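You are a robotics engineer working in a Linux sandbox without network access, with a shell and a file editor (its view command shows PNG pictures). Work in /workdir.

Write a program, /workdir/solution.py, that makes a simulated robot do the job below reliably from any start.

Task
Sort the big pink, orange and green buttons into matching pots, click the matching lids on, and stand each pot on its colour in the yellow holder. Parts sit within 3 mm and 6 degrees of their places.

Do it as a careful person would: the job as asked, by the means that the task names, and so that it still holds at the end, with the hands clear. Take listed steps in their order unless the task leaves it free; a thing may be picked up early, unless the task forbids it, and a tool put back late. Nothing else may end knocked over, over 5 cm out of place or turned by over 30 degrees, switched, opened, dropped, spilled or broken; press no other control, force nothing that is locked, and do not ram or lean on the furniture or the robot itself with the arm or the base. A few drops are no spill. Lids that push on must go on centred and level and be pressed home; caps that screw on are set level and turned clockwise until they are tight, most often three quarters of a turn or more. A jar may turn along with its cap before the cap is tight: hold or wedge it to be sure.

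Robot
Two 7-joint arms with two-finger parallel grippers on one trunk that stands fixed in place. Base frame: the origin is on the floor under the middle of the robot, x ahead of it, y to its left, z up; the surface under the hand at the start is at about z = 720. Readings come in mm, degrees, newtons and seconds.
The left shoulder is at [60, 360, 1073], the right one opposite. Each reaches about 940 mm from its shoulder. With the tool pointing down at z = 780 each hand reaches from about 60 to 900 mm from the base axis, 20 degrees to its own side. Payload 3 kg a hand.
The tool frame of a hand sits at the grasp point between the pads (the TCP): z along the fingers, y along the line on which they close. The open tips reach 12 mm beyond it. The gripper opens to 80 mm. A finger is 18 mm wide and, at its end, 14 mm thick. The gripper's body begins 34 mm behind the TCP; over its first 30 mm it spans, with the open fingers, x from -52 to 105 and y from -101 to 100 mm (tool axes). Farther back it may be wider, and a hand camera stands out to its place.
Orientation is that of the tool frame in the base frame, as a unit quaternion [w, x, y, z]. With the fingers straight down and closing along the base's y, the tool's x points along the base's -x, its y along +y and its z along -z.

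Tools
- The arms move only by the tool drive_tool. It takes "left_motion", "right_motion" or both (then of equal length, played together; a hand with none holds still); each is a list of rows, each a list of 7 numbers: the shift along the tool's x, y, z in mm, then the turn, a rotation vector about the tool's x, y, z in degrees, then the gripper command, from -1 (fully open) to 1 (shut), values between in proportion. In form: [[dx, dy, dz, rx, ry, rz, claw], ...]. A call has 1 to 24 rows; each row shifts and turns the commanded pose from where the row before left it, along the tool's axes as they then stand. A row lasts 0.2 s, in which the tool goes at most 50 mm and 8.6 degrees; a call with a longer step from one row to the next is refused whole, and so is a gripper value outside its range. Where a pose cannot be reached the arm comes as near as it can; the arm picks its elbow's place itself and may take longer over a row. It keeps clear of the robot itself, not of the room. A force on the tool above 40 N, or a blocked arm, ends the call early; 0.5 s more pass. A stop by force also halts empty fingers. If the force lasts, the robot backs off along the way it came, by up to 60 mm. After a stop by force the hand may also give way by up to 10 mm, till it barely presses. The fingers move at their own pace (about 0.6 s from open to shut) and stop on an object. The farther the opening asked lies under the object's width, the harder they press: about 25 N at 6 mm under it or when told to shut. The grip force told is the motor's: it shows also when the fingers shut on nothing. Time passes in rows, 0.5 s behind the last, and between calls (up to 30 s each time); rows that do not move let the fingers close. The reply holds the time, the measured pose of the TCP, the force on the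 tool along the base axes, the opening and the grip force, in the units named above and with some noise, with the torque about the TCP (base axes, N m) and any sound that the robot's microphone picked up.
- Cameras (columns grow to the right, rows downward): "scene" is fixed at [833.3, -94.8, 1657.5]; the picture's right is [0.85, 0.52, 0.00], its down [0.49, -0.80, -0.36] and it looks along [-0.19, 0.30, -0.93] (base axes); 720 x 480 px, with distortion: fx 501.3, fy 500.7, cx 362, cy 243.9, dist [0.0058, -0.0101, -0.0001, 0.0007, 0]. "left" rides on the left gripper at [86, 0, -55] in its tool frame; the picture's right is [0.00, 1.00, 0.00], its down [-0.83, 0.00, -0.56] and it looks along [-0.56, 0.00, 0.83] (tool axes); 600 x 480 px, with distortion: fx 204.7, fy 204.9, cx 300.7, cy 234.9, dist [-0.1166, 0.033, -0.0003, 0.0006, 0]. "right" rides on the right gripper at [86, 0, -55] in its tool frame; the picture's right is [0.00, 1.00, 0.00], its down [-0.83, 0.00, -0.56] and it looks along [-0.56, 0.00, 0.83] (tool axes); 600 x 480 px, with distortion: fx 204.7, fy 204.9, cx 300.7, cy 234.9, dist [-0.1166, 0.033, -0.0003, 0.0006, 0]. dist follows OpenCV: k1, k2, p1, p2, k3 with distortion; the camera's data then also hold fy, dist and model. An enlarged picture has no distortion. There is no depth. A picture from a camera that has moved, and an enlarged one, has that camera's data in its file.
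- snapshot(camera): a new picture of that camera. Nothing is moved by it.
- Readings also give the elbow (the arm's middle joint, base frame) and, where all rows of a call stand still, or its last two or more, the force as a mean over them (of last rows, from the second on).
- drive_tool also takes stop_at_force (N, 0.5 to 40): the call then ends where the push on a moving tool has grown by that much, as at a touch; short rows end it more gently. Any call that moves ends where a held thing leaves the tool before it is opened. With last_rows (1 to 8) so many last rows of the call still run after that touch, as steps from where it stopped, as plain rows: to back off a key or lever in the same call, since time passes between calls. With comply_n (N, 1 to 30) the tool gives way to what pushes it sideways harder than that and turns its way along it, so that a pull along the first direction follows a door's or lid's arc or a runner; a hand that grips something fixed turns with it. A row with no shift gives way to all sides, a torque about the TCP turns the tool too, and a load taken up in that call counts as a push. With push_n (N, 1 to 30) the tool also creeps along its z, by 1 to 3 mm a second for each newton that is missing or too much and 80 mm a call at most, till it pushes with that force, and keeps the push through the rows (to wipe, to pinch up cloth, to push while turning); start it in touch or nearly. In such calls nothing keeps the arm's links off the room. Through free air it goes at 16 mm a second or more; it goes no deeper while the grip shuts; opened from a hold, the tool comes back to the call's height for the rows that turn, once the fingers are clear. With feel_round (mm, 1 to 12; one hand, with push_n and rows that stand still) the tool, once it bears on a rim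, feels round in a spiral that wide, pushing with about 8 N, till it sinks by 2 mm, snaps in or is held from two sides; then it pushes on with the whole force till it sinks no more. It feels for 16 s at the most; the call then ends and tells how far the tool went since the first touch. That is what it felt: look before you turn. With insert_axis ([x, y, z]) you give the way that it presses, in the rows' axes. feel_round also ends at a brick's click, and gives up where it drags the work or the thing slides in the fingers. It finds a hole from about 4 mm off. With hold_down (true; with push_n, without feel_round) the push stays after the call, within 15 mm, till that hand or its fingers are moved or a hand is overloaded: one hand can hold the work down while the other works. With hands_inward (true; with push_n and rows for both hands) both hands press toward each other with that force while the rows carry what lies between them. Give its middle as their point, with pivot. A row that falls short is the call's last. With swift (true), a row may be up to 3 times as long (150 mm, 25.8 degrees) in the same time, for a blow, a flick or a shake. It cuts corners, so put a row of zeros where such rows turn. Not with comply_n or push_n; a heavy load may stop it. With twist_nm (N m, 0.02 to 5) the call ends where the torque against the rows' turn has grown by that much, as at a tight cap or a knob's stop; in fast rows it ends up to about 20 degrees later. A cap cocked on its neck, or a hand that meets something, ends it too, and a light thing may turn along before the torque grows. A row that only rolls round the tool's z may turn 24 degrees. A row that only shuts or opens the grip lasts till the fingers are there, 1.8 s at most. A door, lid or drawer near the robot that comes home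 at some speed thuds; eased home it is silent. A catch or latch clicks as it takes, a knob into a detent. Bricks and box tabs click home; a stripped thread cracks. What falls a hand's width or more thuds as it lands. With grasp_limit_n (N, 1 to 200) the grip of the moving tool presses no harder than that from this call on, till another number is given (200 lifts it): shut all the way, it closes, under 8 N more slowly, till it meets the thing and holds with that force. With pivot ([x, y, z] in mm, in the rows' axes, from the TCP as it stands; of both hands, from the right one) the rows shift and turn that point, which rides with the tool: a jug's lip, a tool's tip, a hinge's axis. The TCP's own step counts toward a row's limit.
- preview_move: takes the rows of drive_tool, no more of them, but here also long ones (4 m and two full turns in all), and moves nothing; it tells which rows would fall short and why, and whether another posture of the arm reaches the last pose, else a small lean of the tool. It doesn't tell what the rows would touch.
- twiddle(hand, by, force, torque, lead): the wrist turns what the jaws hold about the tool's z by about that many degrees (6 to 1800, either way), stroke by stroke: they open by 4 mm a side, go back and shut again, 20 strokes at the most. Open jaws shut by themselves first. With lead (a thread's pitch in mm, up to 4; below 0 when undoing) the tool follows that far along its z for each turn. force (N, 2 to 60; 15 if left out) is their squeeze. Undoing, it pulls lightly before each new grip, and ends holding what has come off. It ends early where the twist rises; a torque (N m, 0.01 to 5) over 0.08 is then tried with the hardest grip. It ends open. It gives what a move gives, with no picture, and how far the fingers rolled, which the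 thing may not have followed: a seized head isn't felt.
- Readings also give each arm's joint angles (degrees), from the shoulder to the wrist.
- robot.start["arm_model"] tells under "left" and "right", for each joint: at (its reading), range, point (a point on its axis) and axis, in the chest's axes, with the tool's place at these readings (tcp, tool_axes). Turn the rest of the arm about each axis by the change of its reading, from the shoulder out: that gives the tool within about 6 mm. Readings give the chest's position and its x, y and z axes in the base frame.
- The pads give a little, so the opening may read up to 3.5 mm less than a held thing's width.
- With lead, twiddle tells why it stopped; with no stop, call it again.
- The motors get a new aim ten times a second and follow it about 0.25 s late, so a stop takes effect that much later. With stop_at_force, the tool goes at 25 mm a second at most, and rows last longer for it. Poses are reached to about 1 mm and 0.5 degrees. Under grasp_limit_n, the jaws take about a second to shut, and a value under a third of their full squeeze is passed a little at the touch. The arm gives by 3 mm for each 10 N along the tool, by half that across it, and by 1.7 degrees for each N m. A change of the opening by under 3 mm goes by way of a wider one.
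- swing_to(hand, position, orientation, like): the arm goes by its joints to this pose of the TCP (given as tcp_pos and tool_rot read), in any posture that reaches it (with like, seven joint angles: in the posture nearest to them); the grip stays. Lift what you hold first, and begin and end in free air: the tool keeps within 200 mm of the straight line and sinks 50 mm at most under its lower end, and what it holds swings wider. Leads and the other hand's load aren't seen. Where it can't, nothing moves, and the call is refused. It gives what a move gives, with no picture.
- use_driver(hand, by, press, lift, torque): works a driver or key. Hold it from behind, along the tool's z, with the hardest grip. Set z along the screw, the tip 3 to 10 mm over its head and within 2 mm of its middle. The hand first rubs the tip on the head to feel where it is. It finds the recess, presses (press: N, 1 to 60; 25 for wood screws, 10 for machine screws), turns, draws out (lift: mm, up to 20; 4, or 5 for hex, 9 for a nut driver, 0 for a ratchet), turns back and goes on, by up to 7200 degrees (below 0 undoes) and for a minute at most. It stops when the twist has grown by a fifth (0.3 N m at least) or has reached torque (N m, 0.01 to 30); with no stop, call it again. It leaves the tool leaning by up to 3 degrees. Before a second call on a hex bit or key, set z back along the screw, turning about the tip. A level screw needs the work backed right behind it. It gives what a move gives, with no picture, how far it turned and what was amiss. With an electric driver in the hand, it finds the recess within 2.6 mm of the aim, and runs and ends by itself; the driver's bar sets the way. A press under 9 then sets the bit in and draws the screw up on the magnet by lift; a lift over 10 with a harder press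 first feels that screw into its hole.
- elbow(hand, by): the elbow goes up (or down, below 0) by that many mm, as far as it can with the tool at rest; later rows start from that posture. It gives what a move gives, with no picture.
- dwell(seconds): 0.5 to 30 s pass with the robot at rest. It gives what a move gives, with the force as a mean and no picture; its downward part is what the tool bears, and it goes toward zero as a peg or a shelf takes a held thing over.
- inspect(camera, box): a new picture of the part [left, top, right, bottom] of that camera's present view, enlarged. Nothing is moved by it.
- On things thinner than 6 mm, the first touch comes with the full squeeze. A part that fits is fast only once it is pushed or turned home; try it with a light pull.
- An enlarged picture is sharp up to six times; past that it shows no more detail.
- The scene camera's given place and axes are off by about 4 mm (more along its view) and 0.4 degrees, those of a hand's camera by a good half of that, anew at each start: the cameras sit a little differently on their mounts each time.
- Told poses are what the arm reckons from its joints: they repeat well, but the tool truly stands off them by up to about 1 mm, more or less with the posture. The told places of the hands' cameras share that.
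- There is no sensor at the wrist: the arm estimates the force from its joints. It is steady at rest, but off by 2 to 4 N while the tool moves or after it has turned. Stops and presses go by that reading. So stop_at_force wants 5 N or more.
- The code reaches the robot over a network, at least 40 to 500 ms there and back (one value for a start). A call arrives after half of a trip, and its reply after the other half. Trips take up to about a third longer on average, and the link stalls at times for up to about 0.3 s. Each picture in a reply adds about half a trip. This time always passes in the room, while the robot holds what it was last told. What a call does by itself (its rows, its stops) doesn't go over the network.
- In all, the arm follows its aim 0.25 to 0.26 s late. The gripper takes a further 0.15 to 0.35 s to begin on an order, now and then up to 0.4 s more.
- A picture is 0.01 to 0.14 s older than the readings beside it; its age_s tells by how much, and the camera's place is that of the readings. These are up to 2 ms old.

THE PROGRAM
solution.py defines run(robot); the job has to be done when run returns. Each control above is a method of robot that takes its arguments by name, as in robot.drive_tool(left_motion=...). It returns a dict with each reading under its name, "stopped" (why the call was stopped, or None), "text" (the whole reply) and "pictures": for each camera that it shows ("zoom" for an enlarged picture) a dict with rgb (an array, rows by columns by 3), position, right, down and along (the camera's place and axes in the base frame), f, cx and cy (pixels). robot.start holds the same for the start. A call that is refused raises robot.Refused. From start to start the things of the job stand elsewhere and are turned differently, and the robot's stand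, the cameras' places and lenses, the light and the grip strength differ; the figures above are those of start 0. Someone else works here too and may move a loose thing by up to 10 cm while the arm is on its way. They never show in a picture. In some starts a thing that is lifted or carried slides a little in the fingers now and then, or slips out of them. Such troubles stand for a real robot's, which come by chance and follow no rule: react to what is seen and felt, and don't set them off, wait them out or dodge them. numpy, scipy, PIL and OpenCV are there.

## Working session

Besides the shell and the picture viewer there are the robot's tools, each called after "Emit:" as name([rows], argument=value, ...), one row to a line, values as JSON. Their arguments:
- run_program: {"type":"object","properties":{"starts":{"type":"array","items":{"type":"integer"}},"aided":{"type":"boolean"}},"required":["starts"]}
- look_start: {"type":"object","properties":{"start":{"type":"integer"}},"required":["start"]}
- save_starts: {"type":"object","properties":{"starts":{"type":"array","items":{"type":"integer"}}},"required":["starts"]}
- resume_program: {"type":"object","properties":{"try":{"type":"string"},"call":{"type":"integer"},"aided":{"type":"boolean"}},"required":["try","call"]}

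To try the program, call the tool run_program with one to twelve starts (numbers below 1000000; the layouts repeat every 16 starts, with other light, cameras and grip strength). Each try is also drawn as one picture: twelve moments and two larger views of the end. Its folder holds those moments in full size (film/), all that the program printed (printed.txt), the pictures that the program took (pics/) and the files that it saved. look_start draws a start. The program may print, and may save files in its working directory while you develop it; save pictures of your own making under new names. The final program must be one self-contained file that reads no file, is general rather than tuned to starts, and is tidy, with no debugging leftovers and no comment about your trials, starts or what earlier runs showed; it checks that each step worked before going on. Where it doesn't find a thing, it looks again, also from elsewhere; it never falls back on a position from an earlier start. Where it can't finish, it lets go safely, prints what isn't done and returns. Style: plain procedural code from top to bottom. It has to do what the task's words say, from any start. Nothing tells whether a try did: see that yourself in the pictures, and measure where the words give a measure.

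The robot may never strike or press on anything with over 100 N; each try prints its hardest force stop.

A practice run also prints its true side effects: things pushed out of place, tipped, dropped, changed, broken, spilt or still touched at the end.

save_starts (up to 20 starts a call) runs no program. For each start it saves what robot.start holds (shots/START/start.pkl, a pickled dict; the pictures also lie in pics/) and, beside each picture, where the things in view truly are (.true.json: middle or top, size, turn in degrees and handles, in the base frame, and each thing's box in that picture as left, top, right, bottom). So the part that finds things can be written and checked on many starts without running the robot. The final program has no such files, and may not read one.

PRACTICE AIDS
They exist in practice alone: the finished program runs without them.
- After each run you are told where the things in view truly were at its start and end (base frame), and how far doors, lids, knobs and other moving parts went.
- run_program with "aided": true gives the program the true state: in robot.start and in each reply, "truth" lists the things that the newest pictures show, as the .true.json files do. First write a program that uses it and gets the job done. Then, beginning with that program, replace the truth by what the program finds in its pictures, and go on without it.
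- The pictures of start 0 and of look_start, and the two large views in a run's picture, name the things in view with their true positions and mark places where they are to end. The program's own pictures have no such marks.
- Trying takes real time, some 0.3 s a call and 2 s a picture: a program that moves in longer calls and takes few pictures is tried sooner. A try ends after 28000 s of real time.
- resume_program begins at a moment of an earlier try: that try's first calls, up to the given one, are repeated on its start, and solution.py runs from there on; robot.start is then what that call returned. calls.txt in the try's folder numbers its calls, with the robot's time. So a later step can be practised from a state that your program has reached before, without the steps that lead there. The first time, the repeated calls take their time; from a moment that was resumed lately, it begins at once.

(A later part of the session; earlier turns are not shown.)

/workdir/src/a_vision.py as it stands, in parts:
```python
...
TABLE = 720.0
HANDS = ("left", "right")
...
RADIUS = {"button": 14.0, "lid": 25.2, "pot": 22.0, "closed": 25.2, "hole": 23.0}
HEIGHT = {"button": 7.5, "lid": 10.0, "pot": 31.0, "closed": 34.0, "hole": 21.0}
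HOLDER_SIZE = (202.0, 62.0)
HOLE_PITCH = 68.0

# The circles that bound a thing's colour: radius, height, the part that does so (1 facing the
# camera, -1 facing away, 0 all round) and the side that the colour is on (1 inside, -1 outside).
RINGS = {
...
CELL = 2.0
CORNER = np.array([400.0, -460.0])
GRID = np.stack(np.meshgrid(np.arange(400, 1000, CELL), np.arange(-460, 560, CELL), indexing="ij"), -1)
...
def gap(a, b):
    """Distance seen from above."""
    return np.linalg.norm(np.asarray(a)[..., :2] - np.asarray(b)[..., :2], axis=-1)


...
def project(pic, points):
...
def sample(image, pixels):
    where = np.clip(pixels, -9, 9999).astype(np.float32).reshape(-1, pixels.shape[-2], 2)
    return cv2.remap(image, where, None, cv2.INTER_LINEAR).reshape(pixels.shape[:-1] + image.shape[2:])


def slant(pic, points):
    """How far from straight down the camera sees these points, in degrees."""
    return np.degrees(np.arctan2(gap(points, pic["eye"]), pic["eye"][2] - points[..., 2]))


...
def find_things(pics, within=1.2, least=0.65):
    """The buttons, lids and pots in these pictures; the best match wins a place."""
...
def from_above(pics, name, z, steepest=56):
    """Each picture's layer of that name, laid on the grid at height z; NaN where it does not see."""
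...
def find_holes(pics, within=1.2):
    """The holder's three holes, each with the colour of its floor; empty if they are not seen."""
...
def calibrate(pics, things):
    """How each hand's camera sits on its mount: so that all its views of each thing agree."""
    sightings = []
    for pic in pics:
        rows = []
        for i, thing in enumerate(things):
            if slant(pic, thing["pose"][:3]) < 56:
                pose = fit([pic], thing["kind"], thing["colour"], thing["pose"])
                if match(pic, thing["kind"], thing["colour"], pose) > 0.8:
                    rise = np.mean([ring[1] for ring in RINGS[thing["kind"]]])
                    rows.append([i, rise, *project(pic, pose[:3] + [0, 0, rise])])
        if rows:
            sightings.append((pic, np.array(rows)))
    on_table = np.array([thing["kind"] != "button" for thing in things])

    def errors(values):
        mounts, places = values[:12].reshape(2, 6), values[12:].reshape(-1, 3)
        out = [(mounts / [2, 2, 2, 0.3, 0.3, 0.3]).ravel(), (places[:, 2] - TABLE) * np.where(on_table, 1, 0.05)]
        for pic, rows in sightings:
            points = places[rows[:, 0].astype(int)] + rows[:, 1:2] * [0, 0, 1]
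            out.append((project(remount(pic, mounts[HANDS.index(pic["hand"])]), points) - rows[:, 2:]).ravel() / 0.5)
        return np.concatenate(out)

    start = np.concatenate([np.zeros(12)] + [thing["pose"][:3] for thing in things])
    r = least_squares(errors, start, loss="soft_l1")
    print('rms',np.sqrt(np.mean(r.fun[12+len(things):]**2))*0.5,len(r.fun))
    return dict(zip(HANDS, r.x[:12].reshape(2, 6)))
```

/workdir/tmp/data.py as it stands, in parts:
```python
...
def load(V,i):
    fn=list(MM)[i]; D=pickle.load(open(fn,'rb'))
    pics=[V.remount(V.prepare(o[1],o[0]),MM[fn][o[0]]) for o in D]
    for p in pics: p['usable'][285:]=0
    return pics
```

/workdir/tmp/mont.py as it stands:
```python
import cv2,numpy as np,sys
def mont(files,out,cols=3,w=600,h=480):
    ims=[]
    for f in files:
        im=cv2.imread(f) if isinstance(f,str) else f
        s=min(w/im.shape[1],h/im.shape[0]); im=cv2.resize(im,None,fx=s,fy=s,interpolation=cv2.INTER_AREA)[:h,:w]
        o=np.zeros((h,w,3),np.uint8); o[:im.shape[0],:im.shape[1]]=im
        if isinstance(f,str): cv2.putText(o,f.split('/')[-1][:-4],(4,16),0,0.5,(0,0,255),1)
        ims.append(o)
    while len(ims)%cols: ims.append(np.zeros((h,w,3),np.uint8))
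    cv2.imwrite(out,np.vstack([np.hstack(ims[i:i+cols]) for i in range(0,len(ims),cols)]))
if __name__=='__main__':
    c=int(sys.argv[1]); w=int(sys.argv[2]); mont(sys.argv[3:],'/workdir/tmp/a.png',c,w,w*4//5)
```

View /workdir/tmp/a.png

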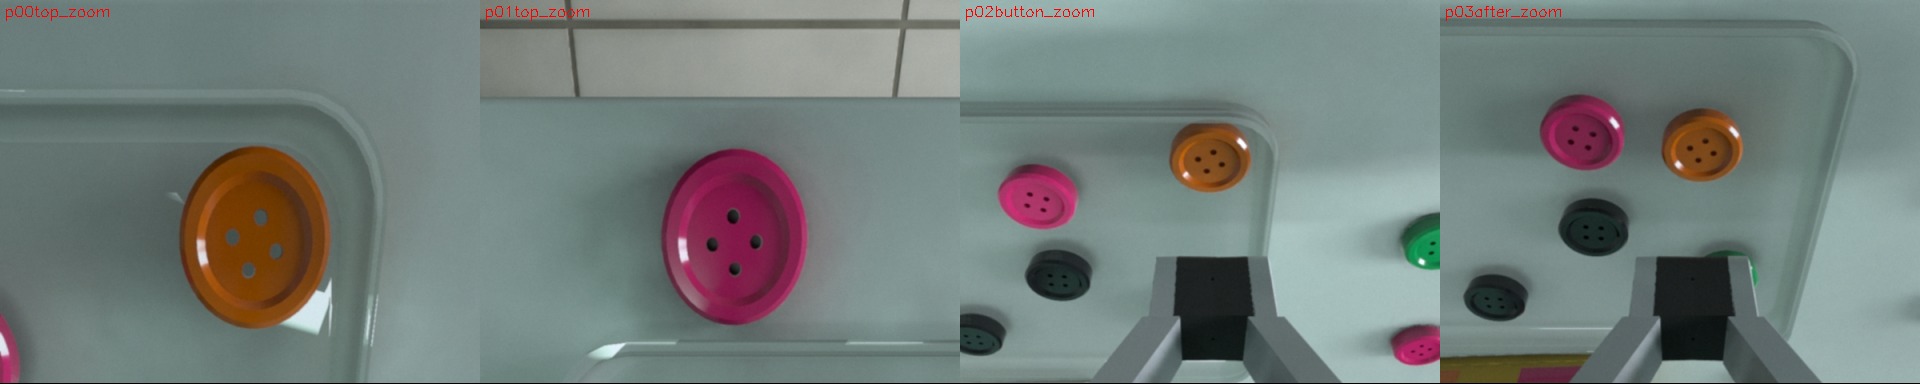

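```bash
cd /workdir; python3 - <<'E'
s=open('src/a_vision.py').read()
s=s.replace('''    r = least_squares(errors, start, loss="soft_l1")
    print('rms',np.sqrt(np.mean(r.fun[12+len(things):]**2))*0.5,len(r.fun))
    return dict(zip(HANDS, r.x[:12].reshape(2, 6)))
''','''    return dict(zip(HANDS, least_squares(errors, start, loss="soft_l1").x[:12].reshape(2, 6)))


def disc(radius):
    size = 2 * int(radius / CELL) + 1
    return cv2.getStructuringElement(cv2.MORPH_ELLIPSE, (size, size))


def map_heights(pics):
    """How high things stand on the table: as far up as nearly every view shows an edge or a dark spot."""
    marked = []
    for pic in pics:
        grey = cv2.GaussianBlur(np.log(pic["rgb"].min(2) * 0.3 + pic["rgb"].mean(2) * 0.7 + 0.1), (0, 0), 0.8)
        edges = np.hypot(*np.gradient(grey - cv2.GaussianBlur(grey, (0, 0), 2.5)))
        floor = np.maximum(max(0.0055, 3.5 * np.quantile(edges, 0.25)), 0.3 * cv2.dilate(edges, np.ones((11, 11))))
        marked.append({**pic, "marks": np.maximum(edges / floor, 2 * (pic["rgb"].min(2) < 0.3)).astype(np.float32)})
    heights = np.zeros(GRID.shape[:2], np.float32)
    solid = np.ones(heights.shape, np.uint8)
    for height in (12, 20, 28, 36, 42):
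        layers = from_above(marked, "marks", TABLE + height, 60)
        agreed = (layers > 1).sum(0) >= (0.55 if height < 15 else 0.75) * (layers >= 0).sum(0)
        solid = cv2.morphologyEx(agreed.astype(np.uint8), cv2.MORPH_CLOSE, disc(4)) & cv2.dilate(solid, disc(2))
        labels, sizes = cv2.connectedComponentsWithStats(solid)[1:3]
        solid[sizes[labels, cv2.CC_STAT_AREA] < 8] = 0
        heights[solid > 0] = height + 3
    return heights
''')
open('src/a_vision.py','w').write(s)
E
cat > tmp/t5.py <<'E'
import sys,pickle,time,glob,warnings; sys.path[:0]=['/workdir/src','/workdir/tmp']
from a_vision import *
import a_vision as V, data
from mont import mont
ims=[]
for i in (0,1,2,4,5,6):
    pics=data.load(V,i); t=time.time()
    h=map_heights(pics); print(time.time()-t)
    ims.append(cv2.resize(cv2.applyColorMap((h[20:290,40:480]*5.5).astype(np.uint8),cv2.COLORMAP_TURBO),None,fx=2,fy=2,interpolation=0))
mont(ims,'/workdir/tmp/a.png',3,640,395)
E
python3 tmp/t5.py
```

```text
2.6309986114501953
2.206864356994629
2.3661911487579346
2.37644100189209
2.372594118118286
2.327779769897461
```

View /workdir/tmp/a.png

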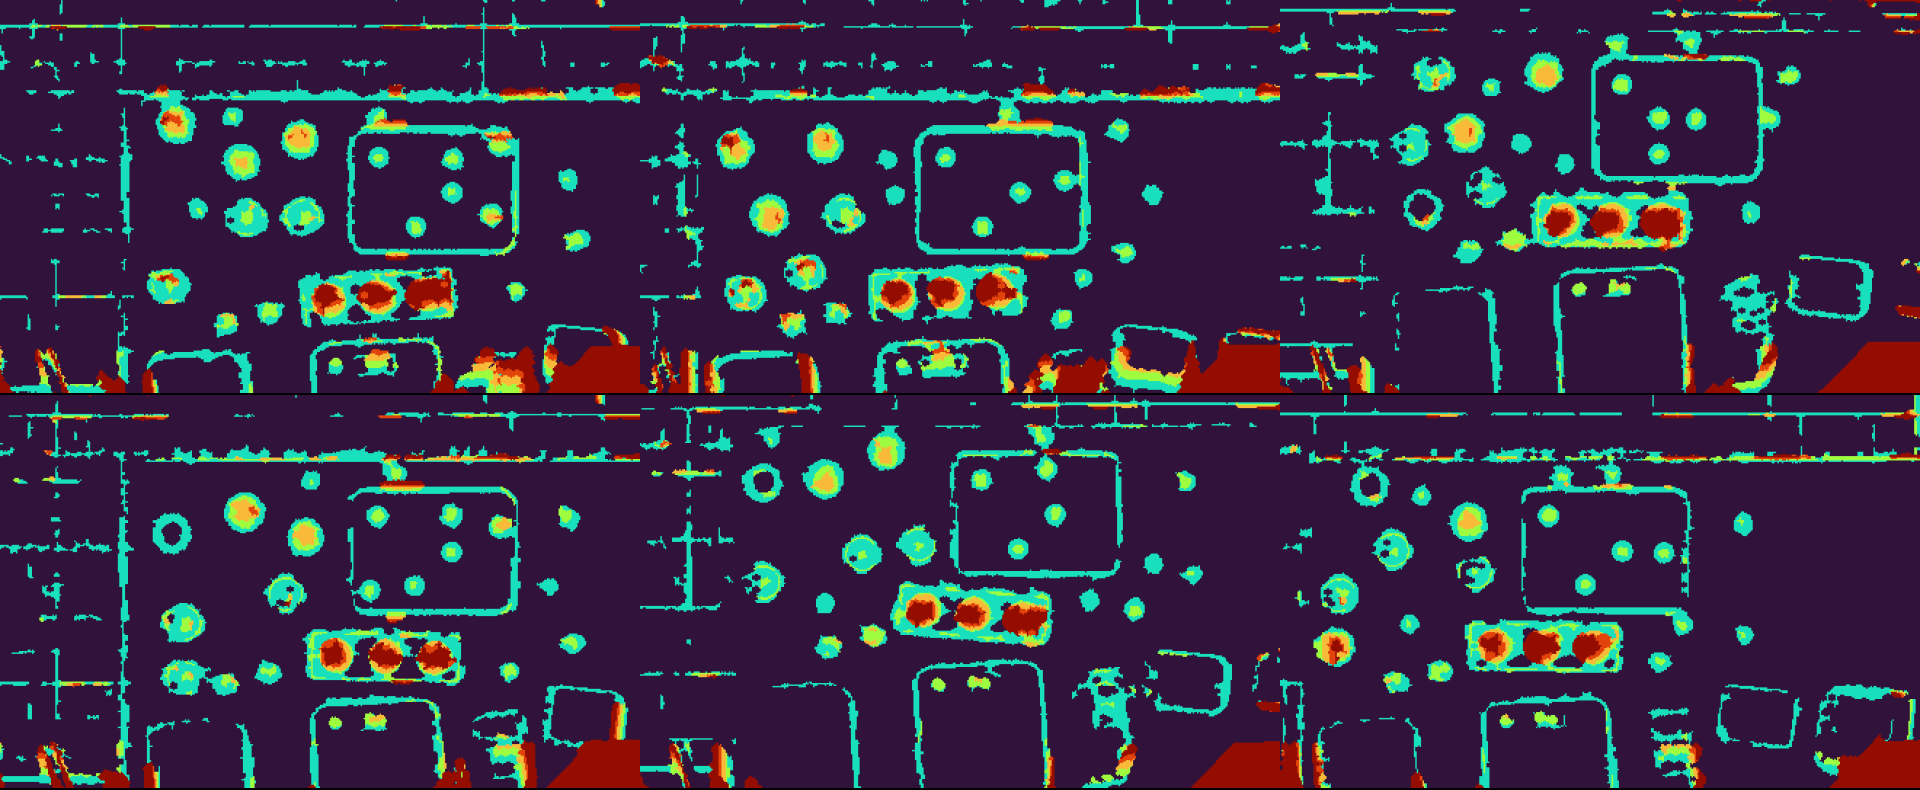

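```bash
cd /workdir; python3 - <<'E'
s=open('src/a_vision.py').read()
s=s[:s.index('def map_heights')]+'''def lookup(layer, points, order=1):
    """A map's values under these points."""
    cells = np.moveaxis((np.asarray(points)[..., :2] - CORNER) / CELL, -1, 0)
    return ndimage.map_coordinates(layer, cells, order=order, mode="nearest")


def outside_box(points, middle, angle, size, rounding):
    """How far points lie outside a rectangle with rounded corners; below 0 inside it."""
    axes = np.array([[np.cos(angle), -np.sin(angle)], [np.sin(angle), np.cos(angle)]])
    over = np.abs((points - middle[:2]) @ axes) - np.array(size) / 2 + rounding
    return np.linalg.norm(np.maximum(over, 0), axis=-1) + np.minimum(over.max(-1), 0) - rounding


def find_tray(marks):
    """How far each cell lies outside the rim of the clear tray."""
    patch = GRID[:151, :151] - GRID[75, 75]
    padded = np.pad(marks, 75).astype(np.float32)
    best = []
    for angle in np.radians(np.arange(0, 180, 1.0)):
        rim = np.exp(-(outside_box(patch, np.zeros(2), angle, TRAY_SIZE, 15) / 2.5) ** 2).astype(np.float32)
        scores = cv2.matchTemplate(padded, rim / rim.sum(), cv2.TM_CCORR)
        best.append((scores.max(), angle, *GRID.reshape(-1, 2)[scores.argmax()]))
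    score, angle, *middle = max(best)
    print(max(best))
    return outside_box(GRID, np.array(middle), angle, TRAY_SIZE, 15) + (0 if score > 0.5 else np.inf)


def map_clutter(pics, things):
    """How high the other things stand: rims and edges count as low, anything solid as tall."""
    marked = []
    for pic in pics:
        grey = cv2.GaussianBlur(np.log(pic["rgb"].min(2) * 0.3 + pic["rgb"].mean(2) * 0.7 + 0.1), (0, 0), 0.8)
        edges = np.hypot(*np.gradient(grey - cv2.GaussianBlur(grey, (0, 0), 2.5)))
        faint = np.maximum(max(0.0055, 3.5 * np.quantile(edges, 0.25)), 0.3 * cv2.dilate(edges, np.ones((11, 11))))
        marked.append({**pic, "marks": np.maximum(edges / faint, 2 * (pic["rgb"].min(2) < 0.3)).astype(np.float32)})
    layers = from_above(marked, "marks", TABLE + LOW - 2, 60)
    marks = (layers > 1).sum(0) / np.maximum((layers >= 0).sum(0), 1)
    taken = cv2.morphologyEx((marks > 0.55).astype(np.uint8), cv2.MORPH_CLOSE, disc(4))
    for thing in things:
        taken[gap(GRID, thing["pose"]) < RADIUS[thing["kind"]] + 8] = 0
    holder = outside_holder(things, GRID)
    taken[holder < 8] = 0
    tray = find_tray(marks)
    taken[np.abs(tray + 1) < 7] = 0
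    labels, sizes = cv2.connectedComponentsWithStats(taken)[1:3]
    taken[sizes[labels, cv2.CC_STAT_AREA] < 12] = 0
    solid = cv2.dilate(cv2.erode(cv2.morphologyEx(taken, cv2.MORPH_CLOSE, disc(8)), disc(8)), disc(10))
    heights = np.where(solid, TALL, LOW * ((taken > 0) | (np.abs(tray + 1) < 3)))
    return np.where(holder < 0, HEIGHT["hole"], heights), tray


def outside_holder(things, points):
    holes = [thing["pose"][:2] for thing in things if thing["kind"] == "hole"]
    along = holes[2] - holes[0]
    return outside_box(points, holes[1], np.arctan2(along[1], along[0]), HOLDER_SIZE, 1)
'''
s=s.replace('HOLE_PITCH = 68.0\n','HOLE_PITCH = 68.0\nTRAY_SIZE = (227.0, 167.0)\nLOW, TALL = 15.0, 44.0\n')
open('src/a_vision.py','w').write(s)
E
cat > tmp/t5.py <<'E'
import sys,pickle,time,glob,warnings; sys.path[:0]=['/workdir/src','/workdir/tmp']
warnings.simplefilter('ignore')
from a_vision import *
import a_vision as V, data
from mont import mont
ims=[]
for i in (0,2,4,5):
    pics=data.load(V,i); T=find_things(pics)+find_holes(pics); t=time.time()
    h,tray=map_clutter(pics,T); print(time.time()-t)
    ims.append(cv2.resize(cv2.applyColorMap((h[20:290,40:480]*5.5).astype(np.uint8),cv2.COLORMAP_TURBO),None,fx=2,fy=2,interpolation=0))
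    print([(f['pose'][:2].round().tolist(),round(float(lookup(tray,[f['pose']])[0]),1)) for f in T if abs(lookup(tray,[f['pose']])[0])<28])
    if i==2:
      for z in (734.5,748):
        G=np.stack(np.meshgrid(np.arange(490,930,.7),np.arange(-150,560,.7),[z],indexing='ij'),-1)[:,:,0]
        L=[np.where((sample(p['usable'],project(p,G))>.99)&(slant(p,G)<56),sample(np.log(p['rgb'][...,1]+.05)-cv2.GaussianBlur(np.log(p['rgb'][...,1]+.05),(0,0),6),project(p,G)),np.nan) for p in pics]
        im=np.dstack([np.clip(128+np.nan_to_num(np.nanmean(L,0))*900,0,255).astype(np.uint8)]*3)
        im[(np.abs(lookup(tray,G))<0.4)&(np.random.rand(*G.shape[:2])<.4)]=(0,0,255)
        ims.append(im)
mont(ims,'/workdir/tmp/a.png',3,640,395)
E
python3 tmp/t5.py
```

```text
(np.float32(0.70044756), np.float64(1.5707963267948966), np.float64(702.0), np.float64(216.0))
2.450222969055176
[([602.0, 139.0], 16.9), ([639.0, 306.0], -20.5)]
(np.float32(0.65846425), np.float64(1.5707963267948966), np.float64(602.0), np.float64(164.0))
2.3686351776123047
[([495.0, 184.0], 23.6), ([498.0, 83.0], 20.9), ([603.0, 294.0], 16.7)]
(np.float32(0.6697055), np.float64(1.5707963267948966), np.float64(652.0), np.float64(216.0))
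2.4075229167938232
[([707.0, 128.0], -25.6), ([549.0, 164.0], 19.4), ([621.0, 306.0], -23.4)]
(np.float32(0.60802627), np.float64(1.5707963267948966), np.float64(602.0), np.float64(164.0))
2.384087562561035
[([541.0, 179.0], -22.5), ([495.0, 173.0], 23.4)]
```

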